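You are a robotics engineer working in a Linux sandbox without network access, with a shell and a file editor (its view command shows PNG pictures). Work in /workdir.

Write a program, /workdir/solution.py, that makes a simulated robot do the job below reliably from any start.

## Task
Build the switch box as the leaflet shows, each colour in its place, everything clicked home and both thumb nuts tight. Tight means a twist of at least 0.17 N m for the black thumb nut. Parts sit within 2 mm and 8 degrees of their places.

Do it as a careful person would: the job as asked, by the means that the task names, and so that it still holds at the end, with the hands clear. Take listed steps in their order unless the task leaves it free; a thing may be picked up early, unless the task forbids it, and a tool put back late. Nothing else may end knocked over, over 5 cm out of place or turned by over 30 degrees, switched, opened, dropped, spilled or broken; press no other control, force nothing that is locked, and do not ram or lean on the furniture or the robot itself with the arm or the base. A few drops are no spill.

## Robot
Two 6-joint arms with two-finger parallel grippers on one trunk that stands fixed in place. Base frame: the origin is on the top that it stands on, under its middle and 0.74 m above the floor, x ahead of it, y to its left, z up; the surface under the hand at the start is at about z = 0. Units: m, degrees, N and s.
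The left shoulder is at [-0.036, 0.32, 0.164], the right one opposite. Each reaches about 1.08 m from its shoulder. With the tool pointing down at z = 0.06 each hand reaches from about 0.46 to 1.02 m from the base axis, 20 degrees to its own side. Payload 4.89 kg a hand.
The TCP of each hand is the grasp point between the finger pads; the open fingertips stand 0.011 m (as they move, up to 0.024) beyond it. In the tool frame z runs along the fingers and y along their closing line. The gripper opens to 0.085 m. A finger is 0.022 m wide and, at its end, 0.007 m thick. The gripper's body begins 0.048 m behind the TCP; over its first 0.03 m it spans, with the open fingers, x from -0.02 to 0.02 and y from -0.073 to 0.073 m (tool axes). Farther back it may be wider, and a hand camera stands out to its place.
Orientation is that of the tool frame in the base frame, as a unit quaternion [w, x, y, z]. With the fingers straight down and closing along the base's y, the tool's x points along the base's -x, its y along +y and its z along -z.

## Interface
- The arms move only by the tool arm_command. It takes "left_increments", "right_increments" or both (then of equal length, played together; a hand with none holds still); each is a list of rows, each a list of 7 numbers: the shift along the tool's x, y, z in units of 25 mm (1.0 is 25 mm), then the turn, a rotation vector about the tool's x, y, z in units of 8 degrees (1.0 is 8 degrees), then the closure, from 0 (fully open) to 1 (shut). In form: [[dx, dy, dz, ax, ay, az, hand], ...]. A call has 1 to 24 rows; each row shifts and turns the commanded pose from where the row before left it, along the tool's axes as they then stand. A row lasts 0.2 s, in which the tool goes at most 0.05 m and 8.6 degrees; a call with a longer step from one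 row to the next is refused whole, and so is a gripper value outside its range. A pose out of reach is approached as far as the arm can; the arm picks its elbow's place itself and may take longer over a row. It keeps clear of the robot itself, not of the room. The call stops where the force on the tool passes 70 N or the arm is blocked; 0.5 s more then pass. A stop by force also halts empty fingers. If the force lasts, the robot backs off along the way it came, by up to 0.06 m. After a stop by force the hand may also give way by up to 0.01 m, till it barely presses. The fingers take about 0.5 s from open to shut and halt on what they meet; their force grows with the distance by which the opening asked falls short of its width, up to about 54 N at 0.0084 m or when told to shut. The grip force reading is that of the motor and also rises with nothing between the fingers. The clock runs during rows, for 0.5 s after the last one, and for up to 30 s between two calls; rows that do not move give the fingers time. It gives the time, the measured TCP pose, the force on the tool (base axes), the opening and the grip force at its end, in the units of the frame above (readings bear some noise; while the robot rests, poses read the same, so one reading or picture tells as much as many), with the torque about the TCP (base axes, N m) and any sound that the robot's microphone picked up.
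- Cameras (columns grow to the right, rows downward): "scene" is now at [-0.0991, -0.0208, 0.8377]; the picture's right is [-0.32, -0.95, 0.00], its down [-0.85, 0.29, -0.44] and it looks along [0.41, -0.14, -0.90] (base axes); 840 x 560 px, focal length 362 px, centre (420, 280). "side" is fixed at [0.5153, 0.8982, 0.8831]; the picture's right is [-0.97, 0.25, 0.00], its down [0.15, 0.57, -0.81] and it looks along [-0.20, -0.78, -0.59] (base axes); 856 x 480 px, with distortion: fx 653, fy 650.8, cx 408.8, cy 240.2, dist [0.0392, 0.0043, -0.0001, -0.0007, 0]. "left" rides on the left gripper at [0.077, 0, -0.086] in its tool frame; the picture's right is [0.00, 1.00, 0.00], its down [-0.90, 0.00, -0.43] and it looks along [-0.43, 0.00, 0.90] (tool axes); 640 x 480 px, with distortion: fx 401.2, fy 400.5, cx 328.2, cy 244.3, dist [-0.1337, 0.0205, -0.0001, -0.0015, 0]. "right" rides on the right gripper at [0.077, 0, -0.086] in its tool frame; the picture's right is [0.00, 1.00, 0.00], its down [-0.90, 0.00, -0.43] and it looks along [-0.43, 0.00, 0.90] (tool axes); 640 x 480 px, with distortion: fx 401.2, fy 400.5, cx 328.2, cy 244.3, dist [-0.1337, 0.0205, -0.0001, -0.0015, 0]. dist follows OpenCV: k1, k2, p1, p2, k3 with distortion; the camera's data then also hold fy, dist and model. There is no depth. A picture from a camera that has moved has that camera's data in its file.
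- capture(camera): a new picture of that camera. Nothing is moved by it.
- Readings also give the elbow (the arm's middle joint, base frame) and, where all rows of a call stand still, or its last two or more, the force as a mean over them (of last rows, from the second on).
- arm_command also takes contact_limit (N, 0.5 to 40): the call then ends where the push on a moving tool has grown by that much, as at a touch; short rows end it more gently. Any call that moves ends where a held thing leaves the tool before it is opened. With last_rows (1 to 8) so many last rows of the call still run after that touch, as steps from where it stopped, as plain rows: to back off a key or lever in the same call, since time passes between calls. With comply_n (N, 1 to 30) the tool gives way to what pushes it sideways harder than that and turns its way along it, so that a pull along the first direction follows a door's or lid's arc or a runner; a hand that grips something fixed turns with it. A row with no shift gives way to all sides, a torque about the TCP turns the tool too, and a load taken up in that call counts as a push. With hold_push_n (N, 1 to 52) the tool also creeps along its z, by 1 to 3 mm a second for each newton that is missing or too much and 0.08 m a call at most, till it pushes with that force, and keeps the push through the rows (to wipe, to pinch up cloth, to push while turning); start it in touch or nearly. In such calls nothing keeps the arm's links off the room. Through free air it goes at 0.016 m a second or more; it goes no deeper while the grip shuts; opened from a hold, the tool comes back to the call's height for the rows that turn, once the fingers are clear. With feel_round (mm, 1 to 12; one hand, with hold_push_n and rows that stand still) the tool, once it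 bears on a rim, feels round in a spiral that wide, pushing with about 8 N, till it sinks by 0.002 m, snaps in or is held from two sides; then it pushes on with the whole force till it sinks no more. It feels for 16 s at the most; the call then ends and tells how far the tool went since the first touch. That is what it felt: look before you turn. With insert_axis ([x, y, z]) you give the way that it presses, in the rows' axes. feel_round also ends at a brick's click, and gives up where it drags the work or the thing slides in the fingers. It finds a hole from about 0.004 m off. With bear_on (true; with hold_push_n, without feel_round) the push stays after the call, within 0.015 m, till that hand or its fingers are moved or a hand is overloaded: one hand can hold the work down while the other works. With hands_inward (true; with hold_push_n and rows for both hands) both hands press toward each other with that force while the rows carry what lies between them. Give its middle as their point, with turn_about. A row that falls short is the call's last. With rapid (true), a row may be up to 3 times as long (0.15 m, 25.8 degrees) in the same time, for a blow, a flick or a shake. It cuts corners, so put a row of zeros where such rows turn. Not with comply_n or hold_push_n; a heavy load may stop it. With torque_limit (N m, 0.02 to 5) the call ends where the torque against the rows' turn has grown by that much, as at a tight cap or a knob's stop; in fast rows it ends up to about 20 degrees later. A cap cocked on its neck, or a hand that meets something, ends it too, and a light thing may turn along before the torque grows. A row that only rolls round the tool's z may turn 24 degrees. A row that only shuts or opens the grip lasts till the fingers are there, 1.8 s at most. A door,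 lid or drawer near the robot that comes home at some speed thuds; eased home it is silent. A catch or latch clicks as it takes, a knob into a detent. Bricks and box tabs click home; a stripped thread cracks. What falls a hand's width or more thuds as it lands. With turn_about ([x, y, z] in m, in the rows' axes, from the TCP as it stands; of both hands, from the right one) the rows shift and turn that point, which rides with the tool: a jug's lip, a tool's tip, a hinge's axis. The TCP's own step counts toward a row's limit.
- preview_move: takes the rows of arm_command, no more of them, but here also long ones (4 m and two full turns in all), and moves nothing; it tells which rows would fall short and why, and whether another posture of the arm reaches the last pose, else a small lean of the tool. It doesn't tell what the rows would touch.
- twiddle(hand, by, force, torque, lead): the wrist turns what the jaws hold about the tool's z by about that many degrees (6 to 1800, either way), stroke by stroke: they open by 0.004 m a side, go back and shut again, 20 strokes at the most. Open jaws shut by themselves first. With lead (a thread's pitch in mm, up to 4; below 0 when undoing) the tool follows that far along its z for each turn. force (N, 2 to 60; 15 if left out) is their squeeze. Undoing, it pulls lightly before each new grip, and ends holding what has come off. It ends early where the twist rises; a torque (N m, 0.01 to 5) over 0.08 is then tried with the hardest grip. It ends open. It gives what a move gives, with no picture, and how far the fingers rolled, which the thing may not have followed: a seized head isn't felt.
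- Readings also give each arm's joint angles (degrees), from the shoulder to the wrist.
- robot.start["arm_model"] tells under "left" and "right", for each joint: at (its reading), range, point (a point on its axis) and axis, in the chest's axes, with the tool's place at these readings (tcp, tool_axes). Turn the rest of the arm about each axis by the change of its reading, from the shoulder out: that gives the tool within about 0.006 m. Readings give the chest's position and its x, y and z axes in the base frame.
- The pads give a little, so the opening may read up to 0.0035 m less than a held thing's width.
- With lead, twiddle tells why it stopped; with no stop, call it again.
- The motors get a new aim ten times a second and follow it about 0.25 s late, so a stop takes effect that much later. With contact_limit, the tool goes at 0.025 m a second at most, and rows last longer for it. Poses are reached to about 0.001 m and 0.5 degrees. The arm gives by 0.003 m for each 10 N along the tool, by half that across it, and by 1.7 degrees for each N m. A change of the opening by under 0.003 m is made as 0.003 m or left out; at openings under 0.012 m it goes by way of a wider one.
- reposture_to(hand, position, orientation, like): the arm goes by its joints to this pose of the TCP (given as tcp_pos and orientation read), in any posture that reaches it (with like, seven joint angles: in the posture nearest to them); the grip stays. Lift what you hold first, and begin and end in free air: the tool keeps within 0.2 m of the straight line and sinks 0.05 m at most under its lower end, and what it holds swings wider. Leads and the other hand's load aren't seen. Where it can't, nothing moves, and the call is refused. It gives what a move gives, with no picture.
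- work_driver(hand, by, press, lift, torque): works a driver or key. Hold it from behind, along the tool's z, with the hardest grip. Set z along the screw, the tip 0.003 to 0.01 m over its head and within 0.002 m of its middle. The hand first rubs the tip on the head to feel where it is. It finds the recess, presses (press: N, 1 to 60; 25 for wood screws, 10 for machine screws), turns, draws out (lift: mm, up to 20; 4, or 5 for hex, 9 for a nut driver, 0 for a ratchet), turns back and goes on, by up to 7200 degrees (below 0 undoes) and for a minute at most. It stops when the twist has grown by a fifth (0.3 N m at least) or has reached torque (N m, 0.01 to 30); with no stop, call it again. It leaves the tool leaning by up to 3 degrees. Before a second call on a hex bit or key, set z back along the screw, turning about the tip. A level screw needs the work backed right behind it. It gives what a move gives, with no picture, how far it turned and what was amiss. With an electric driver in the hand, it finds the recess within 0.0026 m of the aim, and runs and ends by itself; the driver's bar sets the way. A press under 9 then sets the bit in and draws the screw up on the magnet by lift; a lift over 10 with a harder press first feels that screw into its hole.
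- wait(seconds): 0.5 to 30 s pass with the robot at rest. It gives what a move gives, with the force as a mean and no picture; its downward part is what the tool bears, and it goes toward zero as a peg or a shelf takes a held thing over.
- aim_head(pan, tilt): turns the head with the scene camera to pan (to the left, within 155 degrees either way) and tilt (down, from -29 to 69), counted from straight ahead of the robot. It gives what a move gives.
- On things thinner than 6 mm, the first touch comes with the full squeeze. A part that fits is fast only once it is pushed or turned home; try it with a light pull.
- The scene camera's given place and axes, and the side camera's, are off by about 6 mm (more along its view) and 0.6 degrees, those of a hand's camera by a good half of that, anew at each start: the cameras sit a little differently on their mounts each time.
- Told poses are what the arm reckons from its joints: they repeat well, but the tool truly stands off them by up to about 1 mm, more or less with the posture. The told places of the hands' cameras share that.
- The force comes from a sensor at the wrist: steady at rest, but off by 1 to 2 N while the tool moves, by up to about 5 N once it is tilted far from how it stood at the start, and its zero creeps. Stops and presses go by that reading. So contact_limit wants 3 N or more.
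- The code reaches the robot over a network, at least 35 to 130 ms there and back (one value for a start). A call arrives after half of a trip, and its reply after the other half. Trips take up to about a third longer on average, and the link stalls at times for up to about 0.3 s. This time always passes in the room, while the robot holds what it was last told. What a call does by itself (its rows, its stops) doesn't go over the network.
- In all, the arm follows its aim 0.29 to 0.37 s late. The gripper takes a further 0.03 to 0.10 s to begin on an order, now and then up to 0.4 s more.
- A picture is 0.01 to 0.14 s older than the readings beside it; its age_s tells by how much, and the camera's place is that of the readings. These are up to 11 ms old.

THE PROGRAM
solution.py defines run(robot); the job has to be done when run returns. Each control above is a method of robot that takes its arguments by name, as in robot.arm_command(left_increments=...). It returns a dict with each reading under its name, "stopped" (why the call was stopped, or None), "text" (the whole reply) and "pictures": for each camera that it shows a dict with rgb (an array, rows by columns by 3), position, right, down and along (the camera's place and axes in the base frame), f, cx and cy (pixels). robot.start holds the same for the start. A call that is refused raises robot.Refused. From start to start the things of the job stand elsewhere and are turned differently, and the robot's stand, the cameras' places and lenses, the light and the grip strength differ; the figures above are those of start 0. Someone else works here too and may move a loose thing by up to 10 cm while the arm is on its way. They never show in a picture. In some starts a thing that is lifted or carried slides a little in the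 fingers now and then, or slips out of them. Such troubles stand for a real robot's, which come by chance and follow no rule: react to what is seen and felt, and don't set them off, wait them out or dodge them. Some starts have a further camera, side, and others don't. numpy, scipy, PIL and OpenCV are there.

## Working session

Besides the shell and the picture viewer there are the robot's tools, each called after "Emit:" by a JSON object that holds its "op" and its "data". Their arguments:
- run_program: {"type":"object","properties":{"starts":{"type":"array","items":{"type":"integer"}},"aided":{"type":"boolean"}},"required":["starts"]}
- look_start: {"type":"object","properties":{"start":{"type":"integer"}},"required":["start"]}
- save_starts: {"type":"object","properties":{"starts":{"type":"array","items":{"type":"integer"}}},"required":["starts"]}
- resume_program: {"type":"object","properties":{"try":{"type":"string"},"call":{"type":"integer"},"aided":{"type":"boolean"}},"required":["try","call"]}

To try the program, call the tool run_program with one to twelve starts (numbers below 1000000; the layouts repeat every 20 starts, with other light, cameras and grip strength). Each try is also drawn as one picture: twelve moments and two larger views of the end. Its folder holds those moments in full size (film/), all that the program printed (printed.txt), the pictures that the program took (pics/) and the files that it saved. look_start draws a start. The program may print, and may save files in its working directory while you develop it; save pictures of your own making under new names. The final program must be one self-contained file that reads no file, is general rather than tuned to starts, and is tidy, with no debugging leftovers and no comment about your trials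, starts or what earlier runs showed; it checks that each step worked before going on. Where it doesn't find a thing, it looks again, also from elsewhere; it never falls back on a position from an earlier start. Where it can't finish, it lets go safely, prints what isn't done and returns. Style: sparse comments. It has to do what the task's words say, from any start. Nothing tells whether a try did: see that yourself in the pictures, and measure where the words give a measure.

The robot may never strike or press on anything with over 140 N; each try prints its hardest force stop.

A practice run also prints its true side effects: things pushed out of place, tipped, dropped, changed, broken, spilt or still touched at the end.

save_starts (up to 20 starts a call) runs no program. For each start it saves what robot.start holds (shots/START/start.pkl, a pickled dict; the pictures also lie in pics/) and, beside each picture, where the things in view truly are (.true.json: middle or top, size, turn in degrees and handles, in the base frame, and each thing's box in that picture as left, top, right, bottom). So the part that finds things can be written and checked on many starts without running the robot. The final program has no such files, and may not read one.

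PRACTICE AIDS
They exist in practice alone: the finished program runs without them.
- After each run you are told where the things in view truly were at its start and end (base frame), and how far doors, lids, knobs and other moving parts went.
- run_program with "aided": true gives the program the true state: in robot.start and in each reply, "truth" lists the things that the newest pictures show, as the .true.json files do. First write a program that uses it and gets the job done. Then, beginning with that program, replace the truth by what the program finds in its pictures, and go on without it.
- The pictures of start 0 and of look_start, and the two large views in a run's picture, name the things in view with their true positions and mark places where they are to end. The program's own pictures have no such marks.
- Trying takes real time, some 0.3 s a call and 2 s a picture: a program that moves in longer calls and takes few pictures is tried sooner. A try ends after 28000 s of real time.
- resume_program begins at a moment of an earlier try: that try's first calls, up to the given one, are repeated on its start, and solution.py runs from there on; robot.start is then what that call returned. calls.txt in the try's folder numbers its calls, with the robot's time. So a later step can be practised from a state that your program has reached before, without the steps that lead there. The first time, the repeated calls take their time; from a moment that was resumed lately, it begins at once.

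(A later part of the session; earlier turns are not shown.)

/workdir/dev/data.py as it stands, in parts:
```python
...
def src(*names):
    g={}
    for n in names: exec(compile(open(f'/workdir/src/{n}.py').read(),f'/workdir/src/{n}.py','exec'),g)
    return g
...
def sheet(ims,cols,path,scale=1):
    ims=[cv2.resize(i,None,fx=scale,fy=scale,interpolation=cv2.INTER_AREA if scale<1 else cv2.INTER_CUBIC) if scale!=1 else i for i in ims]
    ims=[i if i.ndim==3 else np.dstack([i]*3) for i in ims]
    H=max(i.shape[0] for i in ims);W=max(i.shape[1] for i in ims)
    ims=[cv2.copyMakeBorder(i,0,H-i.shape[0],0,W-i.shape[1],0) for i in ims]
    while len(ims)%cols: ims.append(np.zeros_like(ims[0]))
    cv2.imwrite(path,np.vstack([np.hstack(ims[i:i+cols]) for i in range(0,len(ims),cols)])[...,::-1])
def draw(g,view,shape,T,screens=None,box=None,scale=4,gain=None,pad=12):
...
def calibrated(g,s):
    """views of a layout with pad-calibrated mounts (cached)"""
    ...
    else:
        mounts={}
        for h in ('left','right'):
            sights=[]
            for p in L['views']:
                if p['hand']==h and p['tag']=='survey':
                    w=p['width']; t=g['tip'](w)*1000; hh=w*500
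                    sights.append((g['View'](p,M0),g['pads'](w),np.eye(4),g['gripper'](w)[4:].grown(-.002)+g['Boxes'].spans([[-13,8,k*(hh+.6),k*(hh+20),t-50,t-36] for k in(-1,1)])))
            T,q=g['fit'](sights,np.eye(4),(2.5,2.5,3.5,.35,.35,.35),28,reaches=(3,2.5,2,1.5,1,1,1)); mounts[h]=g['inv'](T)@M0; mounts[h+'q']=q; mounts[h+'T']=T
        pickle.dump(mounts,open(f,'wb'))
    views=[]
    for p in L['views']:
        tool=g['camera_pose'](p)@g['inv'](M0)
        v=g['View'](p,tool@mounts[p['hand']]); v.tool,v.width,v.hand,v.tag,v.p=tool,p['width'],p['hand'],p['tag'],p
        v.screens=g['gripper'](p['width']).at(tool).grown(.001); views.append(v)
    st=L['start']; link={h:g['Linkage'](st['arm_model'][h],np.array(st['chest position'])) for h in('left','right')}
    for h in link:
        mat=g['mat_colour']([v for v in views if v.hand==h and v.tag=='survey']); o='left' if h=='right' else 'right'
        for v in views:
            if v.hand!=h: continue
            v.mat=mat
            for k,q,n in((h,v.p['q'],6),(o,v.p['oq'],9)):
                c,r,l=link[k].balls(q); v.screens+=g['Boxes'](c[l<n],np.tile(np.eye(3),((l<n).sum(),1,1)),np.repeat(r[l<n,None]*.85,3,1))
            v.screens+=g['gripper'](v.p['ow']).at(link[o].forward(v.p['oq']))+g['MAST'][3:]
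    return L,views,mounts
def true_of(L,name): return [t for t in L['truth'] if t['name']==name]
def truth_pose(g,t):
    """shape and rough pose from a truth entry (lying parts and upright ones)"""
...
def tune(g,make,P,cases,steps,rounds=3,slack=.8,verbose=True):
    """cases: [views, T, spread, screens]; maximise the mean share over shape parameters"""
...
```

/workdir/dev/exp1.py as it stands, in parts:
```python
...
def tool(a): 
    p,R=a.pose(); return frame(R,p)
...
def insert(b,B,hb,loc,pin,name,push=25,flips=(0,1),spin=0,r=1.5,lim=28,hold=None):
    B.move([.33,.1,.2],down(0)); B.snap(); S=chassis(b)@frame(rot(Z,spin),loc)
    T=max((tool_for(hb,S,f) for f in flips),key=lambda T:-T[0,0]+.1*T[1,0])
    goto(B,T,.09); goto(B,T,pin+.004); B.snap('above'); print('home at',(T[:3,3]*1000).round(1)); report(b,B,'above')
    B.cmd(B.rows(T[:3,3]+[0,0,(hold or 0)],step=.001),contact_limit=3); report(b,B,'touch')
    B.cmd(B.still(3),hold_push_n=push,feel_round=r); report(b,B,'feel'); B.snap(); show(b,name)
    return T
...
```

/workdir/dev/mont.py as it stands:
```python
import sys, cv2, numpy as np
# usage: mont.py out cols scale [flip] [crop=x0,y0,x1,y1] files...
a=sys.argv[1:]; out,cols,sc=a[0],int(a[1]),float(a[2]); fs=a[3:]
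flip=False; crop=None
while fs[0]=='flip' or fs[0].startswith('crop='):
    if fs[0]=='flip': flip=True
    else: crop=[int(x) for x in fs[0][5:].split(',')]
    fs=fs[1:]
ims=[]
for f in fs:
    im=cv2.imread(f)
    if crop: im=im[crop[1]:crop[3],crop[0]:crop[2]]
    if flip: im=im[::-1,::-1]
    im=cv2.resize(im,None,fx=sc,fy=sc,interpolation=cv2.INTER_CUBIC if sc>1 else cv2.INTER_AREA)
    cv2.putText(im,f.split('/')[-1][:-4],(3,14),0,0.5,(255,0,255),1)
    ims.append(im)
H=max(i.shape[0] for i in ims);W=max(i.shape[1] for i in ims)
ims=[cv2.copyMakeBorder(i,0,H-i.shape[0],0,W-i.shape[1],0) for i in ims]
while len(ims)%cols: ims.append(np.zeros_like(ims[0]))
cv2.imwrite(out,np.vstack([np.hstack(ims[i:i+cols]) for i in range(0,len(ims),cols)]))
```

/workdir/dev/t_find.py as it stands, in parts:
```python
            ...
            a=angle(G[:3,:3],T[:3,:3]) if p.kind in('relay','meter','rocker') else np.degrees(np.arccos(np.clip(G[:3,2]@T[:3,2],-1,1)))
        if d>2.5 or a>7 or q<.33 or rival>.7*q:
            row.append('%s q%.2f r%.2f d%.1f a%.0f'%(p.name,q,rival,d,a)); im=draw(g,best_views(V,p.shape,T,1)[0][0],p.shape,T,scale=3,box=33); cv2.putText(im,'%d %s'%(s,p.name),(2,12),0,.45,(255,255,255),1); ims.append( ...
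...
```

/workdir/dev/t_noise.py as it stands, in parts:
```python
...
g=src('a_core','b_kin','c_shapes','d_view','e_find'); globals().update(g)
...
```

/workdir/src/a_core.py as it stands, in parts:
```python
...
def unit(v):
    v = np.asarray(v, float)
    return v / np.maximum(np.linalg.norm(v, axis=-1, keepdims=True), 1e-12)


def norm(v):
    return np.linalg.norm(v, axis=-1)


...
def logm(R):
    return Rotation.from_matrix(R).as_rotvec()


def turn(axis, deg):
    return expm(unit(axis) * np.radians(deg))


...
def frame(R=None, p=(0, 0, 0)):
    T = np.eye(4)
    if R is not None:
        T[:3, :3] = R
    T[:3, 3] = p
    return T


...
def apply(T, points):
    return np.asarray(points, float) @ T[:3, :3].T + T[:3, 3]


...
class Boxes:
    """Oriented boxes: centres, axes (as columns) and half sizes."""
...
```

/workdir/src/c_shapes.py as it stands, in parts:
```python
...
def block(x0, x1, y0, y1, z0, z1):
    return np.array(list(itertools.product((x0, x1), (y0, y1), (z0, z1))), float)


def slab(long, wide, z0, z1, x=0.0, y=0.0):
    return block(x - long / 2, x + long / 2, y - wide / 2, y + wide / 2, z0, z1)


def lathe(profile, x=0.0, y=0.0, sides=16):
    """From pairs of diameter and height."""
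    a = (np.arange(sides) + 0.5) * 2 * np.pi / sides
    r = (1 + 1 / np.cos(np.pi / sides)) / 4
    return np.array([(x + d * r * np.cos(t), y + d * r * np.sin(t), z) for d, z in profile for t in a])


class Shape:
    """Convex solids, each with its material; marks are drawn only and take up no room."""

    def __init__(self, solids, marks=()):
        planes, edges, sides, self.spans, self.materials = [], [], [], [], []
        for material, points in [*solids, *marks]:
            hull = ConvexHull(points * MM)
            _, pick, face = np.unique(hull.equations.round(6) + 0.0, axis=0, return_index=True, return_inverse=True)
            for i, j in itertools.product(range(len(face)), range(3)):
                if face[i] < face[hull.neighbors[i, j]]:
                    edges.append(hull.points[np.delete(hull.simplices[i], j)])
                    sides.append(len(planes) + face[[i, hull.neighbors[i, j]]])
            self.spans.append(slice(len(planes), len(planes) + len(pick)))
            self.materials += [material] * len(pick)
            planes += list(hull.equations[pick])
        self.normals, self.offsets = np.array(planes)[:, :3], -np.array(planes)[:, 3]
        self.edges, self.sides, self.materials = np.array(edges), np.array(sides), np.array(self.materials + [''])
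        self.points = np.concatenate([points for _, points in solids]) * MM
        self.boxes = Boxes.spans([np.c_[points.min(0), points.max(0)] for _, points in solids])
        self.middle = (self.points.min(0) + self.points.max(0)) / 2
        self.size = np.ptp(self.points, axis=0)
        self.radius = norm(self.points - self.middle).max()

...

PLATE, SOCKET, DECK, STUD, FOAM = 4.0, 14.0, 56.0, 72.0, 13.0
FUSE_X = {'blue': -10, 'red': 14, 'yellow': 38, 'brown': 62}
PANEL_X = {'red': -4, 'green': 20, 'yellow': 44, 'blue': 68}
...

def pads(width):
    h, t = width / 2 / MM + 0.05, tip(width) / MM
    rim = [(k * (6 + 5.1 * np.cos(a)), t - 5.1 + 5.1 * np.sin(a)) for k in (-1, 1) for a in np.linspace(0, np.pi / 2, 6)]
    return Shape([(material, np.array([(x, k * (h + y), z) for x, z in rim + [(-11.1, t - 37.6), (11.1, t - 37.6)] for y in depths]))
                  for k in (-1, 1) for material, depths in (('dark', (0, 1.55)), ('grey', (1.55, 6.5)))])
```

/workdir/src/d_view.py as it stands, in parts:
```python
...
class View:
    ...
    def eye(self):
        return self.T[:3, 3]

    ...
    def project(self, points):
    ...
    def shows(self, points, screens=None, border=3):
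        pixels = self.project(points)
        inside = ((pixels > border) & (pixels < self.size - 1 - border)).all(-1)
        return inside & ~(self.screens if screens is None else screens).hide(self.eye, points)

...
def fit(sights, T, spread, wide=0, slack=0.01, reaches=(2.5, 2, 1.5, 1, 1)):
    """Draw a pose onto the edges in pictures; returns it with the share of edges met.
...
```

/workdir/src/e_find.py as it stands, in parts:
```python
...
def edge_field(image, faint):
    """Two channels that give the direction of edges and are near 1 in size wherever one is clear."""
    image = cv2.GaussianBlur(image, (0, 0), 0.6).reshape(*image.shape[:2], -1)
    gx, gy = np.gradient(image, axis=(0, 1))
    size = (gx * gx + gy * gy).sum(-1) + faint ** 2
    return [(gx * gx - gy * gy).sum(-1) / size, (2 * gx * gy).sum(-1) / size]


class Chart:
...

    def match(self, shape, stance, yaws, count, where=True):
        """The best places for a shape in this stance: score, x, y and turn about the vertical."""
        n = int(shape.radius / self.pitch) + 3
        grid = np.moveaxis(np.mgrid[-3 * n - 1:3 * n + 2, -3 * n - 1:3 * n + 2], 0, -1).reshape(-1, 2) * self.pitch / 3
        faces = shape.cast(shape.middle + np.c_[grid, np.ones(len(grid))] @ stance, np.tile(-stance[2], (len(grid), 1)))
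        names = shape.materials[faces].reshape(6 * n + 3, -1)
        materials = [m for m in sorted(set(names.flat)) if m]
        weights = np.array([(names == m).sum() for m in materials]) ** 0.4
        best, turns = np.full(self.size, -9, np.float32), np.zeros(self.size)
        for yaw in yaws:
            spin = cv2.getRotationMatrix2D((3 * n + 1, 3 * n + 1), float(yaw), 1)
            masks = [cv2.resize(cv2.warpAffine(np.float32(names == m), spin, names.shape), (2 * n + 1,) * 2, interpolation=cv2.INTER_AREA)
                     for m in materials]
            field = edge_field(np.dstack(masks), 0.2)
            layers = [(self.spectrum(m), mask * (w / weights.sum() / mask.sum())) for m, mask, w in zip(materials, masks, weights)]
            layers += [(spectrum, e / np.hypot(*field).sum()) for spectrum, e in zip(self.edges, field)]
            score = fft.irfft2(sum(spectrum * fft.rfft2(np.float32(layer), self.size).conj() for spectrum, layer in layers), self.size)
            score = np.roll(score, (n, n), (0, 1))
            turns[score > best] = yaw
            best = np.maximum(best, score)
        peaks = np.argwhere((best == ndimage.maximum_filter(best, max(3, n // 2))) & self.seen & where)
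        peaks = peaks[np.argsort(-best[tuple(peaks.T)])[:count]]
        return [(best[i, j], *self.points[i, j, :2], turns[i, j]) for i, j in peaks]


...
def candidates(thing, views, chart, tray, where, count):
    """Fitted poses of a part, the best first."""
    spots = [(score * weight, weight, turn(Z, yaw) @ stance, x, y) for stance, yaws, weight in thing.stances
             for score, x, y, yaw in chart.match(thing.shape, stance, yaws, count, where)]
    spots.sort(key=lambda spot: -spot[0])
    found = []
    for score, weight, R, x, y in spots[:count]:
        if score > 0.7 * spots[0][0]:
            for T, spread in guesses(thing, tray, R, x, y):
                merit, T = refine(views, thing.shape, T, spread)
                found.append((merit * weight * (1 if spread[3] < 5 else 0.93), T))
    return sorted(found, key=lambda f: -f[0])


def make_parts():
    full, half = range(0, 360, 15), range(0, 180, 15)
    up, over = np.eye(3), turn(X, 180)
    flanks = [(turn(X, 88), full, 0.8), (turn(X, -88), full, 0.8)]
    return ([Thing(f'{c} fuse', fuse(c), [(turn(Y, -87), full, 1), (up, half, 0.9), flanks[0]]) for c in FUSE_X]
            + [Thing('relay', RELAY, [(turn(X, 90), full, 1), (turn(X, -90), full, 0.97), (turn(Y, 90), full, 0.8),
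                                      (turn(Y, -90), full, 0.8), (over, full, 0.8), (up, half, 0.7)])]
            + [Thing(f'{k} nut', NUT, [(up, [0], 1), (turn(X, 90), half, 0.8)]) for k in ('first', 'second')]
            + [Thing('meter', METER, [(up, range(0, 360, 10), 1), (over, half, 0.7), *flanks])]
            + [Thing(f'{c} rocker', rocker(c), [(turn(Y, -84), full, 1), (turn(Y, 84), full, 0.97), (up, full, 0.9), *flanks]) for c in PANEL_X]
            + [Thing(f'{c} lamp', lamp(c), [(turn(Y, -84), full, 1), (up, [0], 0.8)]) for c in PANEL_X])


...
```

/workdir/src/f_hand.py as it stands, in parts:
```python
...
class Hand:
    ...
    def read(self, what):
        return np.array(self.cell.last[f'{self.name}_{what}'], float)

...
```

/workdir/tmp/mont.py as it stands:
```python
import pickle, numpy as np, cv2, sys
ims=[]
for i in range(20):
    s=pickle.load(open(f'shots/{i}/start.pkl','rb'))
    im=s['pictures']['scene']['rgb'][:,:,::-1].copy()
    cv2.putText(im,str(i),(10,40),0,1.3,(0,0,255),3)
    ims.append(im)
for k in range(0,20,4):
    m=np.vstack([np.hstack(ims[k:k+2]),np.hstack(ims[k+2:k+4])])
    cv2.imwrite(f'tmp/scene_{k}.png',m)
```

```bash
cd /workdir; python3 - <<'EOF'
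p='/workdir/dev/data.py'; s=open(p).read()
s=s.replace("            T,q=g['fit'](sights,np.eye(4),(2.5","            if not sights: continue\n            T,q=g['fit'](sights,np.eye(4),(2.5")
s=s.replace("    for h in link:\n        mat=","    for h in link:\n        if h not in mounts: continue\n        mat=")
open(p,'w').write(s)
EOF
export OMP_NUM_THREADS=1 OPENBLAS_NUM_THREADS=1; time python3 dev/t_noise.py
```

```text
0.871505634247612
pic|pose|aim|fk std [[0.15 0.13 0.34 0.02]
 [0.18 0.1  0.35 0.02]
 [0.28 0.32 0.46 0.02]
 [0.41 0.23 0.41 0.06]] mean [-0.65  0.29  0.    0.04]
[[ 0.41 -0.35 -1.06 -0.06  0.32 -0.13 -1.14 -0.08  0.65 -0.24 -1.36 -0.08]
 [-0.04  0.03  0.12 -0.01 -0.02  0.03  0.15 -0.    0.04 -0.56 -0.25 -0.  ]
 [-0.07  0.11  0.17  0.   -0.05  0.01  0.1   0.01  0.01 -0.58 -0.2   0.01]
 [ 0.25  0.07  0.16  0.    0.45  0.09  0.39 -0.    0.37 -0.34 -0.17 -0.  ]
 [-0.07  0.06 -0.04 -0.04  0.13 -0.03  0.19 -0.04 -0.17 -0.42  0.46 -0.04]
 [ 0.03 -0.1   0.24  0.03  0.2   0.08 -0.03  0.02  0.15  0.06  0.15  0.02]
 [-0.17  0.17  0.08  0.01 -0.15  0.07  0.09  0.01  0.05  0.44  0.34  0.01]
 [-0.14  0.25  0.08  0.01 -0.15  0.05  0.09  0.    0.05  0.43  0.34  0.  ]]
0.8630661756699256
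pic|pose|aim|fk std [[0.13 0.09 0.08 0.02]
 [0.11 0.12 0.12 0.01]
 [0.26 0.25 0.29 0.01]
 [0.4  0.25 0.26 0.03]] mean [-0.09 -0.4   0.55 -0.3 ]
[[ 0.01  0.09 -0.05 -0.01  0.1   0.12 -0.12 -0.02  0.59 -0.3   0.14 -0.02]
 [-0.24 -0.04 -0.06  0.01 -0.1   0.03 -0.01  0.   -0.01 -0.32  0.05  0.  ]
 [-0.3  -0.08 -0.13  0.01 -0.03 -0.02  0.01  0.01 -0.04 -0.37  0.08  0.01]
 [ 0.09  0.03 -0.14 -0.06 -0.03 -0.11  0.01 -0.04  0.02 -0.14 -0.17 -0.04]
 [-0.1   0.05 -0.05 -0.01  0.01 -0.01 -0.11 -0.01  0.23 -0.36  0.52 -0.01]
 [-0.06  0.05 -0.03  0.01 -0.05 -0.13 -0.1  -0.    0.57 -0.15  0.17 -0.  ]
 [-0.1   0.11 -0.04  0.01  0.06 -0.29  0.    0.01 -0.03 -0.06  0.38  0.01]
 [-0.11  0.16 -0.03  0.01  0.02 -0.26  0.01  0.   -0.06 -0.13  0.39  0.  ]]
12
start 0.801
{'L': 250.23, 'W': 59.55, 'pl': 4.05, 'sl': 28.05, 'sw': 21.95, 'st': 14.16, 'sx': -52.22, 'b0': -38.22, 'b1': 68.4, 'b2': 14.05, 'b3': 19.05, 'bh': 1.99, 'hl': 11.95, 'hw': 26.08, 'ht': 13.9, 'sd': 4.69, 'stud': 71.1} 0.882
{'L': 250.5, 'W': 59.38, 'pl': 4.32, 'sl': 27.95, 'sw': 21.98, 'st': 13.97, 'sx': -52.16, 'b0': -38.09, 'b1': 67.8, 'b2': 14.0, 'b3': 19.07, 'bh': 1.79, 'hl': 11.99, 'hw': 26.06, 'ht': 13.9, 'sd': 4.7, 'stud': 70.95} 0.889
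{'L': 250.22, 'W': 59.28, 'pl': 4.4, 'sl': 27.99, 'sw': 22.0, 'st': 13.91, 'sx': -52.12, 'b0': -38.09, 'b1': 68.22, 'b2': 14.0, 'b3': 19.08, 'bh': 1.41, 'hl': 12.0, 'hw': 26.05, 'ht': 13.81, 'sd': 4.71, 'stud': 70.81} 0.893
real	0m25.417s
user	0m25.161s
sys	0m0.248s
```

```bash
cd /workdir; cat > dev/t_noise2.py <<'EOF'
import sys,time; sys.path.insert(0,'dev')
from data import *
g=src('a_core','b_kin','c_shapes','d_view','e_find'); globals().update(g)
np.set_printoptions(suppress=True,precision=2,linewidth=160)
for run in('018_start22','018_start23'):
    L,V,m=calibrated(g,run); tags=list(dict.fromkeys(v.tag for v in V))
    for tag in tags[:6]+['noise']:
        D=np.array([[*(v.tool[:3,3]-v.p['pose'][:3,3])*1000,*np.degrees(logm(v.tool[:3,:3]@v.p['pose'][:3,:3].T))] for v in V if v.tag==tag]); print(tag,D.mean(0),D.std(0))
print(tags)
EOF
python3 dev/t_noise2.py
cat > dev/t_tune.py <<'EOF'
import sys,time; sys.path.insert(0,'dev')
from data import *
g=src('a_core','b_kin','c_shapes','d_view','e_find'); globals().update(g)
np.set_printoptions(suppress=True,precision=2,linewidth=160)
def fu(P): return Shape([('red', slab(P['bt'],P['bw'],0,P['h0'])),('red',slab(P['ct'],P['cw'],P['h0'],P['h']))]+[('steel',np.r_[slab(0.7,P['pw'],-P['pl']+1,0,0,y),slab(.3,P['pw']-P['tp'],-P['pl'],0,0,y)]) for y in(-P['py'],P['py'])])
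def ro(P): return Shape([('dark',slab(P['bt'],P['bw'],-P['bl'],0)),('dark',slab(P['zt'],P['zw'],0,P['zh'])),('red',np.array([(k*P['kt']/2,y,z) for k in(-1,1) for y,z in((P['y0'],P['zh']),(P['y1'],P['zh']),(P['y2'],P['h2']),(P['y3'],P['h3']))]))]+[('steel',slab(P['pw'],.8,-P['bl']-P['pl'],-P['bl'],0,y)) for y in(-P['py'],P['py'])])
def la(P): return Shape([('dark',lathe([(P['bd']-P['ch'],-P['bl']),(P['bd'],1.5-P['bl']),(P['bd'],0)])),('steel',lathe([(P['rd'],0),(P['rd'],P['rh'])])),('red',lathe([(P['ld'],P['rh']),(P['ld'],P['l1']),(P['d2'],P['l2']),(P['d3'],P['l3'])]))])
def re(P): return Shape([('dark',slab(P['w'],P['t'],0,P['h']))]+[('brass',slab(a,b,-P['pl'],0,x,y)) for a,b,x,y in((.8,P['w1'],P['x1'],-P['y1']),(.8,P['w1'],P['x1'],P['y1']),(P['w2'],.8,P['x2'],0))])
def nu(P): return Shape([('dark',lathe([(P['d'],0),(P['d'],P['h1']),(P['d2'],P['h'])],sides=24))],[('black',lathe([(P['hole'],-.02),(P['hole'],P['h']+.02)],sides=10))])
def me(P): return Shape([('dark',slab(P['l'],P['w'],0,P['zh'])),('dark',slab(P['bl'],P['bw'],-P['h'],0))],[('wine',slab(P['dl'],P['dw'],P['zh'],P['zh']+.02))])
def co(P): return Shape([('grey', slab(P['l'],P['w'], 0, P['h']))],[('hole', slab(P['wl'],P['ww'], P['h'], P['h'] + 0.02, P['wx']))]+ [('hole', slab(P['rl'],P['rw'], P['h'], P['h'] + 0.02, x+P['rx'], P['ry'])) for x in PANEL_X.values()]+ [('hole', lathe([(P['d'], P['h']), (P['d'], P['h'] + 0.02)], x+P['rx'], P['ly'])) for x in PANEL_X.values()]+ [('hole', lathe([(P['sd'], P['h']), (P['sd'], P['h'] + 0.02)], x, sides=10)) for x in (-P['sx'], P['sx'])])
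M=dict(fuse=(fu,dict(bt=4,bw=18.6,h0=10.1,ct=5.1,cw=19.1,h=12.3,pw=5.2,pl=6.5,tp=1,py=4.6)),
 rocker=(ro,dict(bt=12.4,bw=18.4,bl=14,zt=15,zw=21,zh=2,kt=10,y0=-7.3,y1=7.6,y2=-7.7,h2=4.6,y3=7,h3=7.2,pw=4.8,pl=6,py=3.5)),
 lamp=(la,dict(bd=9.6,ch=.5,bl=17,rd=13,rh=2.5,ld=11,l1=7.5,d2=9,l2=10.3,d3=5,l3=11.5)),
 relay=(re,dict(w=22.5,t=15,h=25,pl=7,w1=4.8,x1=-7.2,y1=4.3,w2=6.3,x2=6.1)),
 nut=(nu,dict(d=24.2,h1=13.5,d2=22.4,h=16,hole=5.2)),meter=(me,dict(l=48,w=29,zh=2,bl=45,bw=26,h=19,dl=40,dw=21)),
 cover=(co,dict(l=220,w=56,h=56,wl=45.5,ww=26.4,wx=-52,rl=12.8,rw=18.8,rx=0,ry=-9,d=10,ly=17,sd=6,sx=97)))
D=[calibrated(g,r) for r in('018_start22','018_start23')]; ims=[]
for kind in sys.argv[2:]:
    make,P=M[kind]; cases=[]
    for L,V,m in D:
        for t in L['truth']:
            sh,T0=truth_pose(g,t)
            vs=[v for v in V if v.tag==t['name'] and v.shows(apply(T0,sh.points)).mean()>.9 and norm(v.eye-T0[:3,3])<.25]
            if kind not in t['name'] or len(vs)<2 or len(cases)>2: continue
            S=[(v,make(P),np.eye(4),None) for v in vs]; c=apply(T0,sh.middle)
            Ts=[T0] if kind!='lamp' else [frame(R,c-R@sh.middle) for R in(turn(Z,a)@turn(Y,-84) for a in range(0,360,20))]
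            T,q=max((fit(S,T,(1,1,.5,1,1,8 if kind=='lamp' else 1),6,1.5) for T in Ts),key=lambda r:r[1]); cases.append([vs,T,(1,1,1,1,1,1)])
    print(kind,[len(c[0]) for c in cases])
    if not cases: continue
    tune(g,make,P,cases,{k:.3 for k in P},3,1.,False)
    print(' rest',[(round(apply(c[1],make(P).points)[:,2].min()*1000,1),round(np.degrees(np.arccos(c[1][2,2])),1)) for c in cases])
    for v in cases[0][0][:3]:
        T,_=fit([(v,make(P),np.eye(4),None)],cases[0][1],(1,1,.01,.01,.01,.01)); ims.append(draw(g,v,make(P),T,scale=300/110,box=55) if kind=='cover' else draw(g,v,make(P),T,scale=300/(150 if kind=='meter' else 100),box=75 if kind=='meter' else 50))
sheet(ims,3,sys.argv[1])
EOF
export OMP_NUM_THREADS=1 OPENBLAS_NUM_THREADS=1; (python3 dev/t_tune.py tmp/m1.png fuse rocker relay nut > tmp/o1 2>&1 & python3 dev/t_tune.py tmp/m2.png lamp meter cover > tmp/o2 2>&1; wait); cat tmp/o1 tmp/o2; python3 dev/mont.py tmp/m.png 2 1 tmp/m1.png tmp/m2.png
```

```text
survey [-0.03  0.23 -0.04  0.    0.09  0.02] [0.12 0.07 0.16 0.02 0.06 0.02]
steel chassis [-0.03  0.28  0.02 -0.02  0.08  0.01] [0.16 0.14 0.14 0.02 0.04 0.03]
grey cover [ 0.04  0.1  -0.12  0.03  0.07  0.03] [0.13 0.13 0.18 0.05 0.05 0.04]
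brown blade fuse [-0.05  0.27 -0.08 -0.01  0.09  0.  ] [0.13 0.06 0.09 0.04 0.04 0.04]
red blade fuse [-0.01  0.2  -0.12 -0.03  0.1  -0.03] [0.12 0.11 0.12 0.06 0.05 0.05]
blue blade fuse [ 0.05  0.32 -0.17 -0.02  0.09 -0.02] [0.22 0.11 0.15 0.05 0.05 0.05]
noise [ 0.01  0.26 -0.21  0.1   0.1  -0.02] [0.15 0.13 0.14 0.01 0.01 0.01]
survey [-0.3  -0.03 -0.06 -0.11  0.01  0.03] [0.11 0.14 0.09 0.03 0.03 0.03]
steel chassis [-0.3  -0.1  -0.03 -0.07  0.01  0.03] [0.13 0.08 0.15 0.04 0.04 0.03]
grey cover [-0.14 -0.02 -0.09 -0.05  0.03 -0.01] [0.11 0.08 0.17 0.01 0.04 0.03]
brown blade fuse [-0.32 -0.09 -0.12 -0.09  0.02  0.06] [0.18 0.17 0.15 0.06 0.04 0.02]
red blade fuse [-0.3  -0.07 -0.19 -0.1   0.01  0.03] [0.11 0.11 0.16 0.06 0.04 0.04]
blue blade fuse [-0.37 -0.18 -0.14 -0.04  0.02  0.06] [0.23 0.12 0.11 0.02 0.04 0.04]
noise [-0.18 -0.13 -0.06 -0.09  0.03  0.02] [0.14 0.18 0.14 0.01 0.01 0.01]
['survey', 'steel chassis', 'grey cover', 'brown blade fuse', 'red blade fuse', 'blue blade fuse', 'yellow blade fuse', 'panel voltmeter', 'yellow rocker switch', 'blue rocker switch', 'noise']
fuse [6, 6, 6]
start 0.742
{'bt': 3.99, 'bw': 18.13, 'h0': 10.16, 'ct': 4.82, 'cw': 18.65, 'h': 12.19, 'pw': 5.1, 'pl': 6.39, 'tp': 1.77, 'py': 4.66} 0.79
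 rest [(np.float64(-0.3), np.float64(88.0)), (np.float64(-0.1), np.float64(88.2)), (np.float64(-0.4), np.float64(87.7))]
rocker [6, 6, 6]
start 0.705
{'bt': 12.21, 'bw': 18.44, 'bl': 14.03, 'zt': 14.9, 'zw': 20.77, 'zh': 1.9, 'kt': 9.72, 'y0': -6.88, 'y1': 7.4, 'y2': -7.28, 'h2': 4.67, 'y3': 6.6, 'h3': 7.29, 'pw': 4.64, 'pl': 6.12, 'py': 3.52} 0.732
 rest [(np.float64(0.1), np.float64(84.6)), (np.float64(-0.2), np.float64(85.5)), (np.float64(0.3), np.float64(84.8))]
relay [6]
start 0.669
{'w': 22.29, 't': 15.9, 'h': 24.4, 'pl': 7.45, 'w1': 5.46, 'x1': -7.01, 'y1': 4.04, 'w2': 5.88, 'x2': 6.03} 0.719
 rest [(np.float64(-0.9), np.float64(90.5))]
nut [6]
start 0.585
{'d': 24.7, 'h1': 14.46, 'd2': 22.71, 'h': 15.66, 'hole': 5.71} 0.666
 rest [(np.float64(-0.6), np.float64(2.4))]
lamp [6]
start 0.668
{'bd': 9.6, 'ch': 1.71, 'bl': 17.18, 'rd': 12.06, 'rh': 2.04, 'ld': 10.65, 'l1': 8.22, 'd2': 8.93, 'l2': 10.65, 'd3': 3.99, 'l3': 11.5} 0.721
 rest [(np.float64(-0.2), np.float64(82.8))]
meter [6, 6]
start 0.525
{'l': 46.98, 'w': 28.87, 'zh': 2.1, 'bl': 44.84, 'bw': 25.63, 'h': 18.66, 'dl': 39.82, 'dw': 20.72} 0.526
 rest [(np.float64(13.0), np.float64(0.5)), (np.float64(1.5), np.float64(0.3))]
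cover []
```

View /workdir/tmp/m.png

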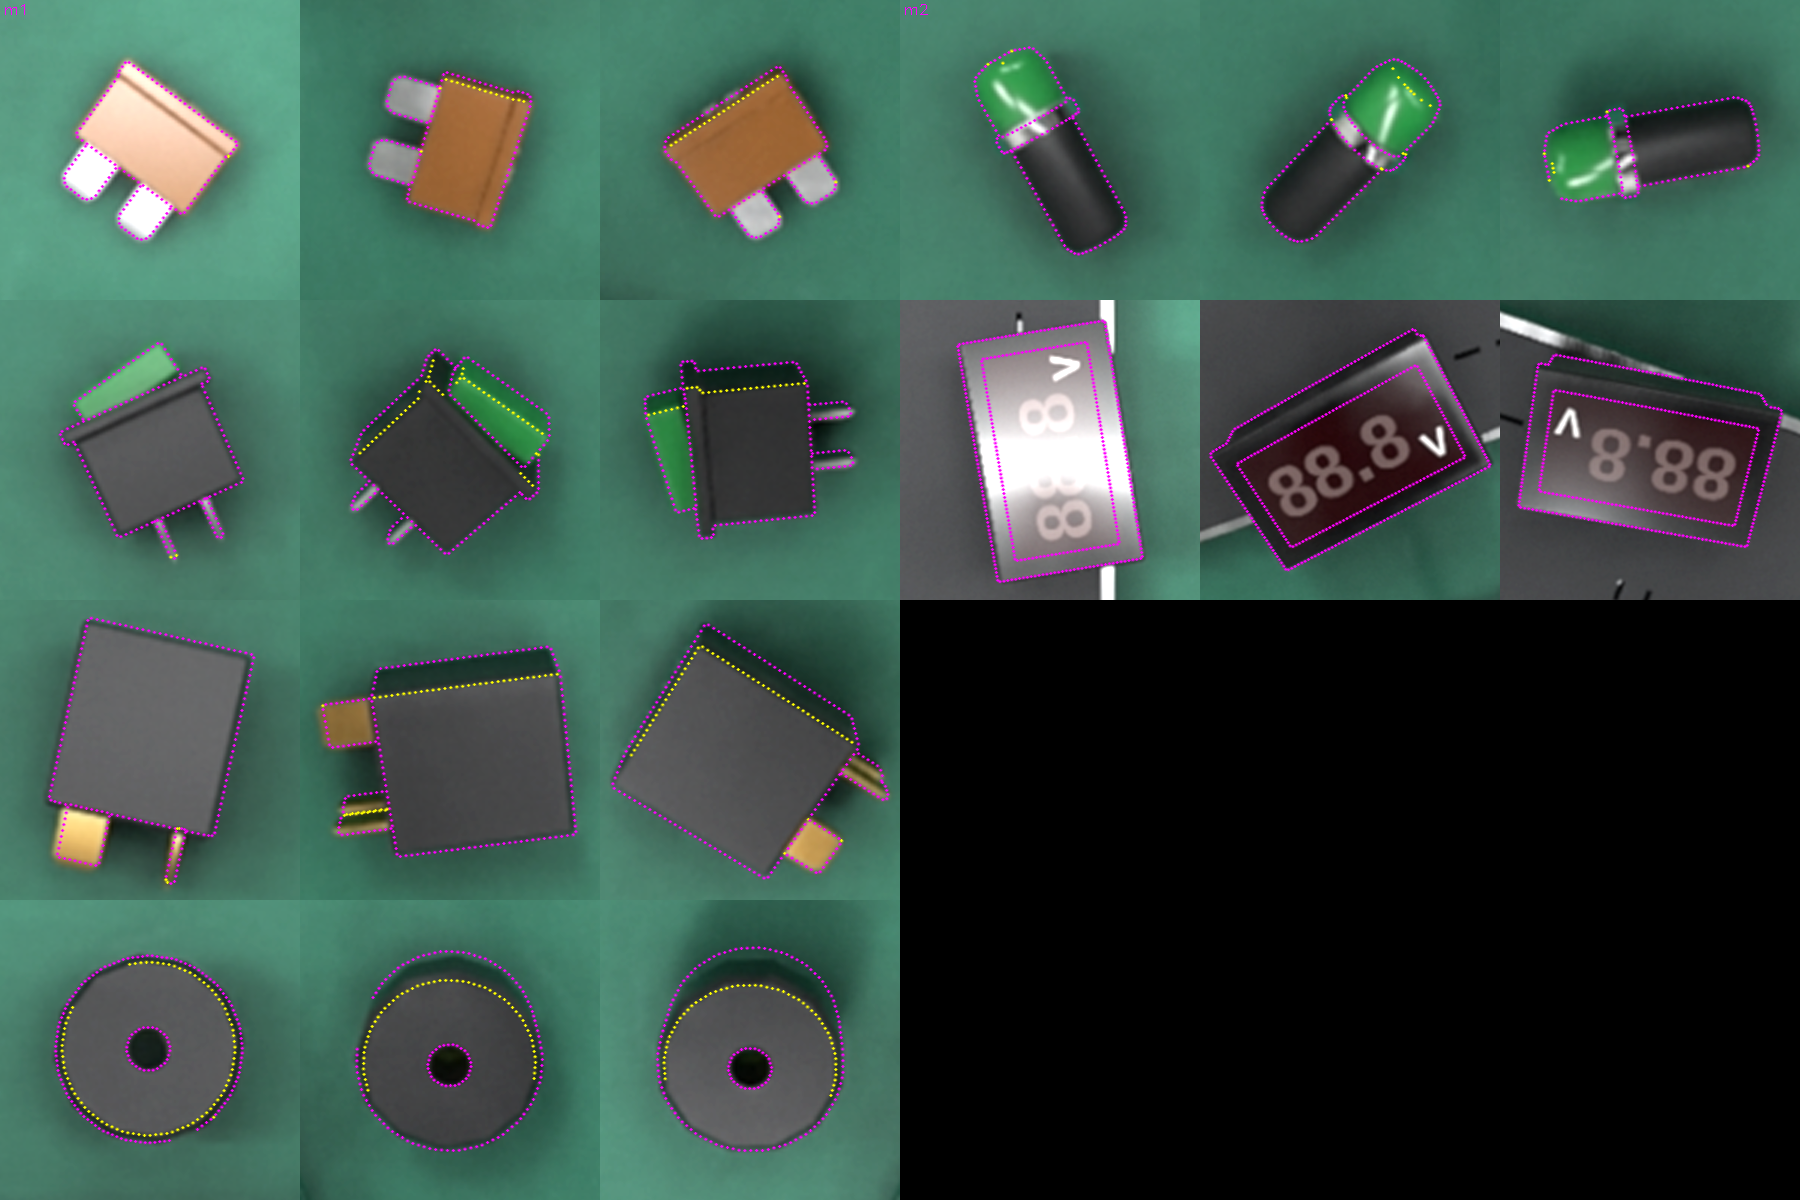

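```bash
cd /workdir; cat > dev/t_see.py <<'EOF'
import sys,time; sys.path.insert(0,'dev')
from data import *
g=src('a_core','b_kin','c_shapes','d_view','e_find'); globals().update(g)
ims=[]
for a in sys.argv[1:]:
    s,name=a.split(':'); s=int(s); L,V,m=calibrated(g,s)
    ts=[t for t in L['truth'] if name in t['name']]; t=max(ts,key=lambda t:t['tilt']); print(s,t); c=np.array(t['centre'])
    vs=[v for v in V if v.shows(c,Boxes()) and v.tag=='survey']; vs.sort(key=lambda v:-unit(v.eye-c)[2])
    for v in (vs+vs)[:4]:
        p=v.project(c); M=np.array([[3,0,-3*p[0]+112],[0,3,-3*p[1]+112]]); im=np.clip(cv2.warpAffine(v.rgb,M,(224,224),flags=cv2.INTER_CUBIC)*1.5,0,255).astype(np.uint8)
        cv2.putText(im,'%d %s %d %.0f'%(s,name,v.shows(c),np.degrees(np.arccos(unit(v.eye-c)[2]))),(2,12),0,.45,(255,255,255),1); ims.append(im)
sheet(ims,8,'tmp/m.png')
EOF
python3 dev/t_see.py "2:yellow rocker" "10:blue rocker" "13:green rocker" "15:green rocker" "15:nut" "17:red pilot" "8:nut" "10:green pilot"
```

```text
2 {'name': 'yellow rocker switch', 'centre': [0.068, 0.061, 0.007], 'size': [0.015, 0.021, 0.028], 'yaw': -97.0, 'tilt': 84, 'foot_top_z': [-0.002, 0.016]}
10 {'name': 'blue rocker switch', 'centre': [0.317, -0.092, 0.007], 'size': [0.015, 0.021, 0.028], 'yaw': 124.0, 'tilt': 84, 'foot_top_z': [-0.002, 0.016]}
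13 {'name': 'green rocker switch', 'centre': [0.352, 0.021, 0.007], 'size': [0.015, 0.021, 0.028], 'yaw': -97.0, 'tilt': 84, 'foot_top_z': [-0.002, 0.016]}
15 {'name': 'green rocker switch', 'centre': [0.226, -0.387, 0.007], 'size': [0.015, 0.021, 0.028], 'yaw': -98.0, 'tilt': 84, 'foot_top_z': [-0.002, 0.016]}
15 {'name': 'black thumb nut', 'centre': [0.425, -0.283, 0.008], 'size': [0.025, 0.025, 0.016], 'yaw': -6.0, 'tilt': 180, 'foot_top_z': [0.0, 0.016]}
17 {'name': 'red pilot lamp', 'centre': [0.12, -0.327, 0.006], 'size': [0.013, 0.013, 0.028], 'yaw': -15.0, 'tilt': 84, 'foot_top_z': [-0.002, 0.014]}
8 {'name': 'black thumb nut', 'centre': [0.245, -0.073, 0.01], 'size': [0.025, 0.025, 0.016], 'yaw': -129.0, 'tilt': 28, 'foot_top_z': [-0.004, 0.024]}
10 {'name': 'green pilot lamp', 'centre': [0.251, 0.064, 0.006], 'size': [0.013, 0.013, 0.028], 'yaw': -161.0, 'tilt': 84, 'foot_top_z': [-0.002, 0.014]}
```

View /workdir/tmp/m.png

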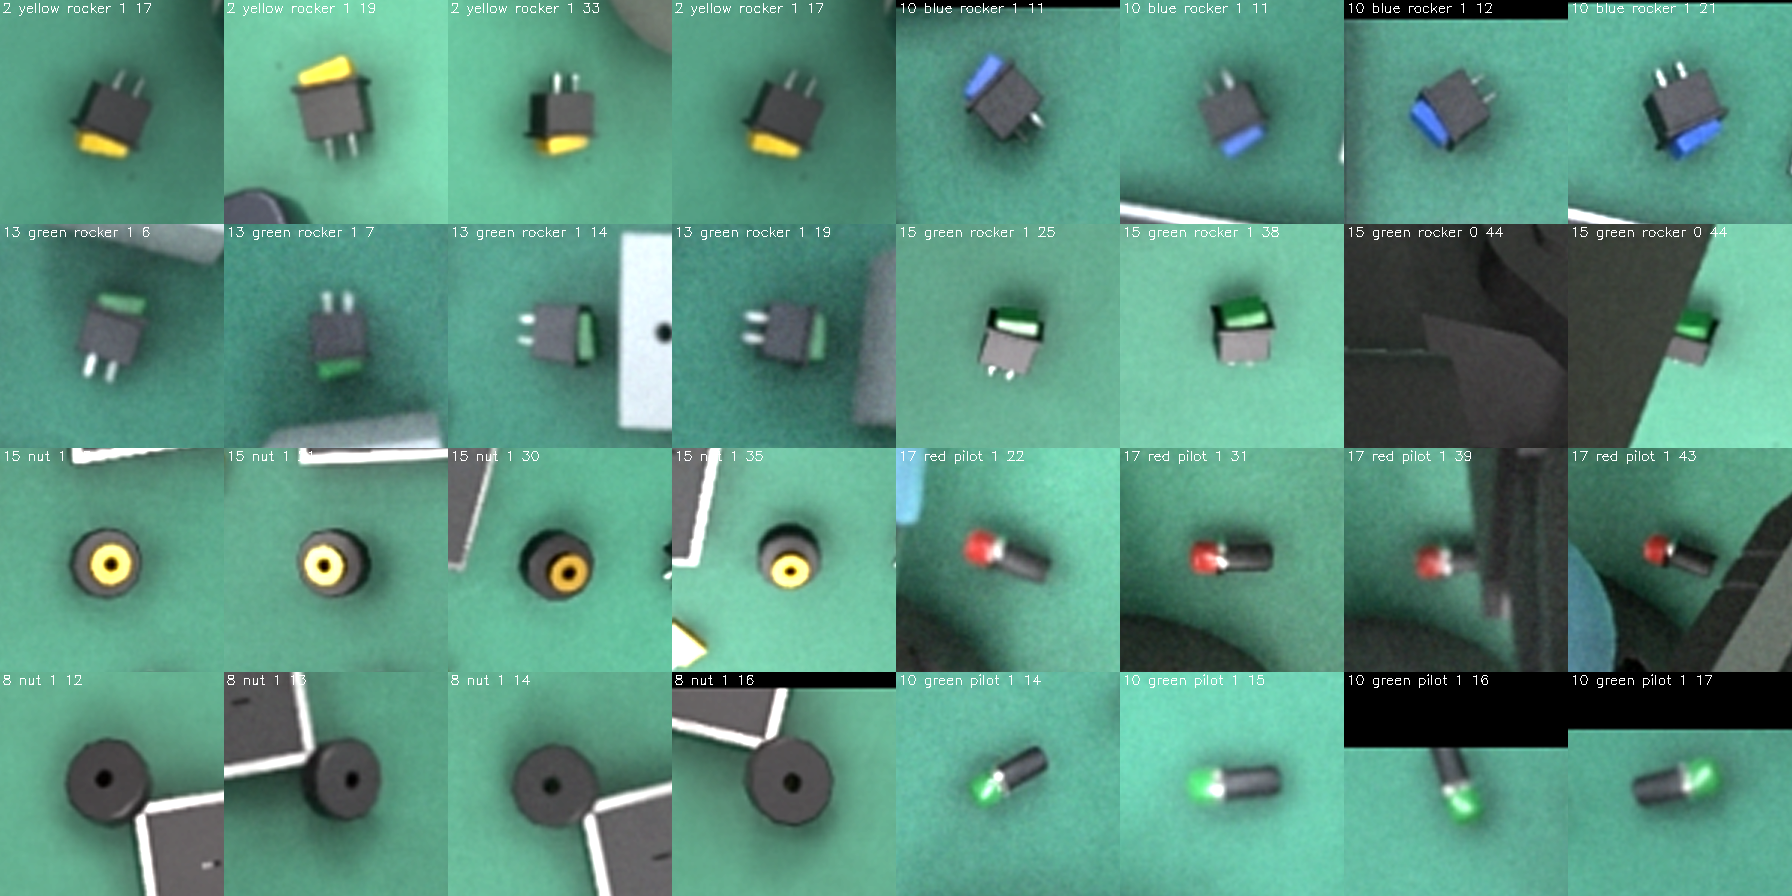

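```bash
cd /workdir; cat > dev/t_nut.py <<'EOF'
import sys,time; sys.path.insert(0,'dev')
from data import *
g=src('a_core','b_kin','c_shapes','d_view','e_find'); globals().update(g)
def nu(P): return Shape([('dark',lathe([(P['d'],P['c']),(P['d'],P['h1']),(P['d2'],16)],sides=24)),('brass',lathe([(P['cd'],0),(P['cd'],P['c'])]))],[('black',lathe([(P['hole'],-.02),(P['hole'],16.02)],sides=10))])
P=dict(d=24.4,c=5,h1=14.5,d2=22.7,cd=15,hole=5.4); cases=[]
for run,pick in((15,180),('018_start22',0),('018_start23',0),(17,0),(0,0)):
    L,V,m=calibrated(g,run)
    for t in true_of(L,'black thumb nut'):
        if t['tilt']!=pick: continue
        sh,T0=truth_pose(g,t); vs=[v for v in V if v.shows(apply(T0,sh.points)).mean()>.9 and (pick or norm(v.eye-T0[:3,3])<.3)][:7]
        if vs: cases+=[[vs,fit([(v,nu(P),np.eye(4),None) for v in vs],T0,(1,1,.5,.3,.3,.1),5,1)[0],(1,1,.5,.3,.3,.1)]]*(3 if pick else 1)
tune(g,nu,P,cases,dict(d=.3,c=.8,h1=.4,d2=.3,cd=.4,hole=.3),4,1)
EOF
export OMP_NUM_THREADS=1 OPENBLAS_NUM_THREADS=1; python3 dev/t_nut.py
```

```text
start 0.698
{'d': 24.57, 'c': 5.34, 'h1': 14.91, 'd2': 22.25, 'cd': 14.4, 'hole': 5.71} 0.739
{'d': 24.63, 'c': 5.47, 'h1': 14.96, 'd2': 22.7, 'cd': 13.8, 'hole': 5.68} 0.763
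{'d': 24.69, 'c': 5.57, 'h1': 14.92, 'd2': 22.61, 'cd': 13.2, 'hole': 5.68} 0.78
{'d': 24.7, 'c': 5.68, 'h1': 14.92, 'd2': 22.59, 'cd': 12.85, 'hole': 5.67} 0.786
```

```bash
cd /workdir; python3 - <<'EOF'
p='/workdir/src/c_shapes.py'; s=open(p).read()
s=s.replace('''each with its material; marks are drawn only and take up no room."""

    def __init__(self, solids, marks=()):''','''each with its material. Marks take up no room; stains have no clear edge either."""

    def __init__(self, solids, marks=(), stains=()):''')
s=s.replace("for material, points in [*solids, *marks]:","for k, (material, points) in enumerate([*solids, *marks, *stains]):")
s=s.replace("if face[i] < face[hull.neighbors[i, j]]:","if face[i] < face[hull.neighbors[i, j]] and k < len(solids) + len(marks):")
i=s.index("PLATE, SOCKET"); j=s.index("def pads(")
s=s[:i]+'''PLATE, SOCKET, DECK, STUD, FOAM = 4.3, 14.0, 56.0, 71.5, 13.0
FUSE_X = {'blue': -10, 'red': 14, 'yellow': 38, 'brown': 62}
PANEL_X = {'red': -4, 'green': 20, 'yellow': 44, 'blue': 68}

CHASSIS = Shape([('steel', slab(250.2, 59.4, 0, PLATE)), ('dark', slab(28, 22, PLATE, SOCKET, -52)),
                 ('brown', block(-38, 68.2, 14, 19, PLATE, PLATE + 1.5))]
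                + [('dark', slab(12, 26, PLATE, SOCKET, x)) for x in FUSE_X.values()]
                + [('stud', lathe([(4.8, PLATE), (4.8, STUD)], x, sides=10)) for x in (-97, 97)])
COVER = Shape([('grey', slab(220, 56, 0, DECK))],
              [('hole', slab(45.5, 26.4, DECK, DECK + 0.02, -52))]
              + [('hole', slab(12.8, 18.8, DECK, DECK + 0.02, x, -9)) for x in PANEL_X.values()]
              + [('hole', lathe([(10, DECK), (10, DECK + 0.02)], x, 17)) for x in PANEL_X.values()]
              + [('hole', lathe([(6, DECK), (6, DECK + 0.02)], x, sides=10)) for x in (-97, 97)])
TRAY = Shape([('steel', slab(208.7, 137, 0, FOAM - 1)), ('dark', slab(203.3, 131.6, 1, FOAM))])
LEAFLET = Shape([('grey', np.r_[block(0, 2, -210, 210, 0, 0), block(148, 150, -210, 210, 257, 257)])])
RELAY = Shape([('dark', slab(22.4, 15, 0, 24.7)), ('brass', slab(6.1, 0.8, -7.3, 0, 6.05))]
              + [('brass', slab(0.8, 5, -7.3, 0, -7.05, y)) for y in (-4.2, 4.2)])
NUT = Shape([('dark', lathe([(24.7, 5.8), (24.7, 14.9), (22.6, 16)], sides=24)), ('brass', lathe([(13, 0), (13, 5.8)]))],
            [('black', lathe([(5.6, -0.02), (5.6, 16.02)], sides=10))])
METER = Shape([('dark', slab(47.7, 28.9, 0, 2)), ('dark', slab(45, 26, -19, 0))], stains=[('wine', slab(40, 21, 2, 2.02))])


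def fuse(colour):
    return Shape([(colour, slab(4, 18.2, 0, 10.2)), (colour, slab(4.9, 18.8, 10.2, 12.2))]
                 + [('steel', np.r_[slab(0.7, 5.1, -5.4, 0, 0, y), slab(0.3, 3.4, -6.4, 0, 0, y)]) for y in (-4.65, 4.65)])


def rocker(colour):
    key = np.array([(x, y, z) for x in (-4.9, 4.9) for y, z in ((-6.9, 2), (7.4, 2), (-7.3, 4.7), (6.6, 7.3))])
    return Shape([('dark', slab(12.3, 18.4, -14, 0)), ('dark', slab(15, 20.9, 0, 2)), (colour, key)]
                 + [('steel', slab(4.7, 0.8, -20, -14, 0, y)) for y in (-3.5, 3.5)])


def lamp(colour):
    return Shape([('dark', lathe([(8, -17.1), (9.6, -15.6), (9.6, 0)])), ('stud', lathe([(12.6, 0), (12.6, 2.1)])),
                  (colour, lathe([(10.7, 2.1), (10.7, 8.2), (8.9, 10.6), (4, 11.5)]))])


'''+s[j:]
open(p,'w').write(s)
p='/workdir/src/e_find.py'; s=open(p).read()
i=s.index("            field = edge_field(np.dstack(masks)"); j=s.index("            turns[score > best]")
s=s[:i]+'''            field = edge_field(np.dstack(masks), 0.2)
            score = np.log(np.maximum(self.correlate(self.edges, field) / np.hypot(*field).sum(), 0.02))
            for m, mask, weight in zip(materials, masks, weights / weights.sum()):
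                score += 1.5 * weight * np.log(abs(self.correlate([self.spectrum(m)], [mask / mask.sum()])) + 0.05)
            score = np.roll(score, (n, n), (0, 1))
'''+s[j:]
s=s.replace("return [(best[i, j], *","return [(np.exp(best[i, j]), *").replace("np.full(self.size, -9, np.float32)","np.full(self.size, -99, np.float32)")
s=s.replace("    def match(self","""    def correlate(self, spectra, layers):
        return fft.irfft2(sum(s * fft.rfft2(np.float32(layer), self.size).conj() for s, layer in zip(spectra, layers)), self.size)

    def match(self""")
s=s.replace("if score > 0.7 * spots[0][0]:","if score > 0.3 * spots[0][0]:").replace("[(up, [0], 1), (turn(X, 90), half, 0.8)]","[(up, [0], 1), (over, [0], 0.97), (turn(X, 90), full, 0.8)]")
open(p,'w').write(s)
EOF
sed -i 's/or q<.33 or/or q<.25 or/; s/if p.kind in(.relay.,.meter.,.rocker.) else/if p.kind in("relay","rocker") else/' dev/t_find.py
export OMP_NUM_THREADS=1 OPENBLAS_NUM_THREADS=1; (python3 dev/t_find.py tmp/m1.png $(seq 0 9) > tmp/o1 2>&1 & python3 dev/t_find.py tmp/m2.png $(seq 10 19) > tmp/o2 2>&1; wait); cat tmp/o1 tmp/o2
```

```text
0 tray -0.43 med 0.45 t 7 
1 tray -0.19 med 0.48 t 7 
2 tray -0.13 med 0.47 t 7 
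3 tray -0.14 med 0.50 t 7 
4 tray -0.24 med 0.48 t 7 
5 tray -0.13 med 0.51 t 7 meter q0.52 r0.12 d2.5 a49
6 tray -0.24 med 0.50 t 7 
7 tray -0.13 med 0.50 t 7 
8 tray -0.19 med 0.51 t 8 first nut q0.62 r0.00 d1.8 a40; yellow rocker q0.48 r0.14 d0.9 a180
9 tray -0.13 med 0.48 t 7 
10 tray -0.23 med 0.42 t 8 green rocker q0.36 r0.15 d2.8 a1; green lamp q0.22 r0.12 d3.1 a15
11 tray -0.23 med 0.47 t 7 
12 tray -0.13 med 0.46 t 7 
13 tray -0.13 med 0.43 t 7 
14 tray -0.13 med 0.51 t 8 
15 tray -0.19 med 0.46 t 7 second nut MISSING; green rocker q0.25 r0.22 d2.0 a180
16 tray -0.14 med 0.50 t 7 
17 tray -0.23 med 0.42 t 8 green rocker q0.26 r0.18 d4.9 a6; red lamp q0.16 r0.12 d5.5 a6
18 tray -0.13 med 0.47 t 7 green rocker q0.56 r0.23 d1.2 a180
19 tray -0.24 med 0.45 t 7 
```

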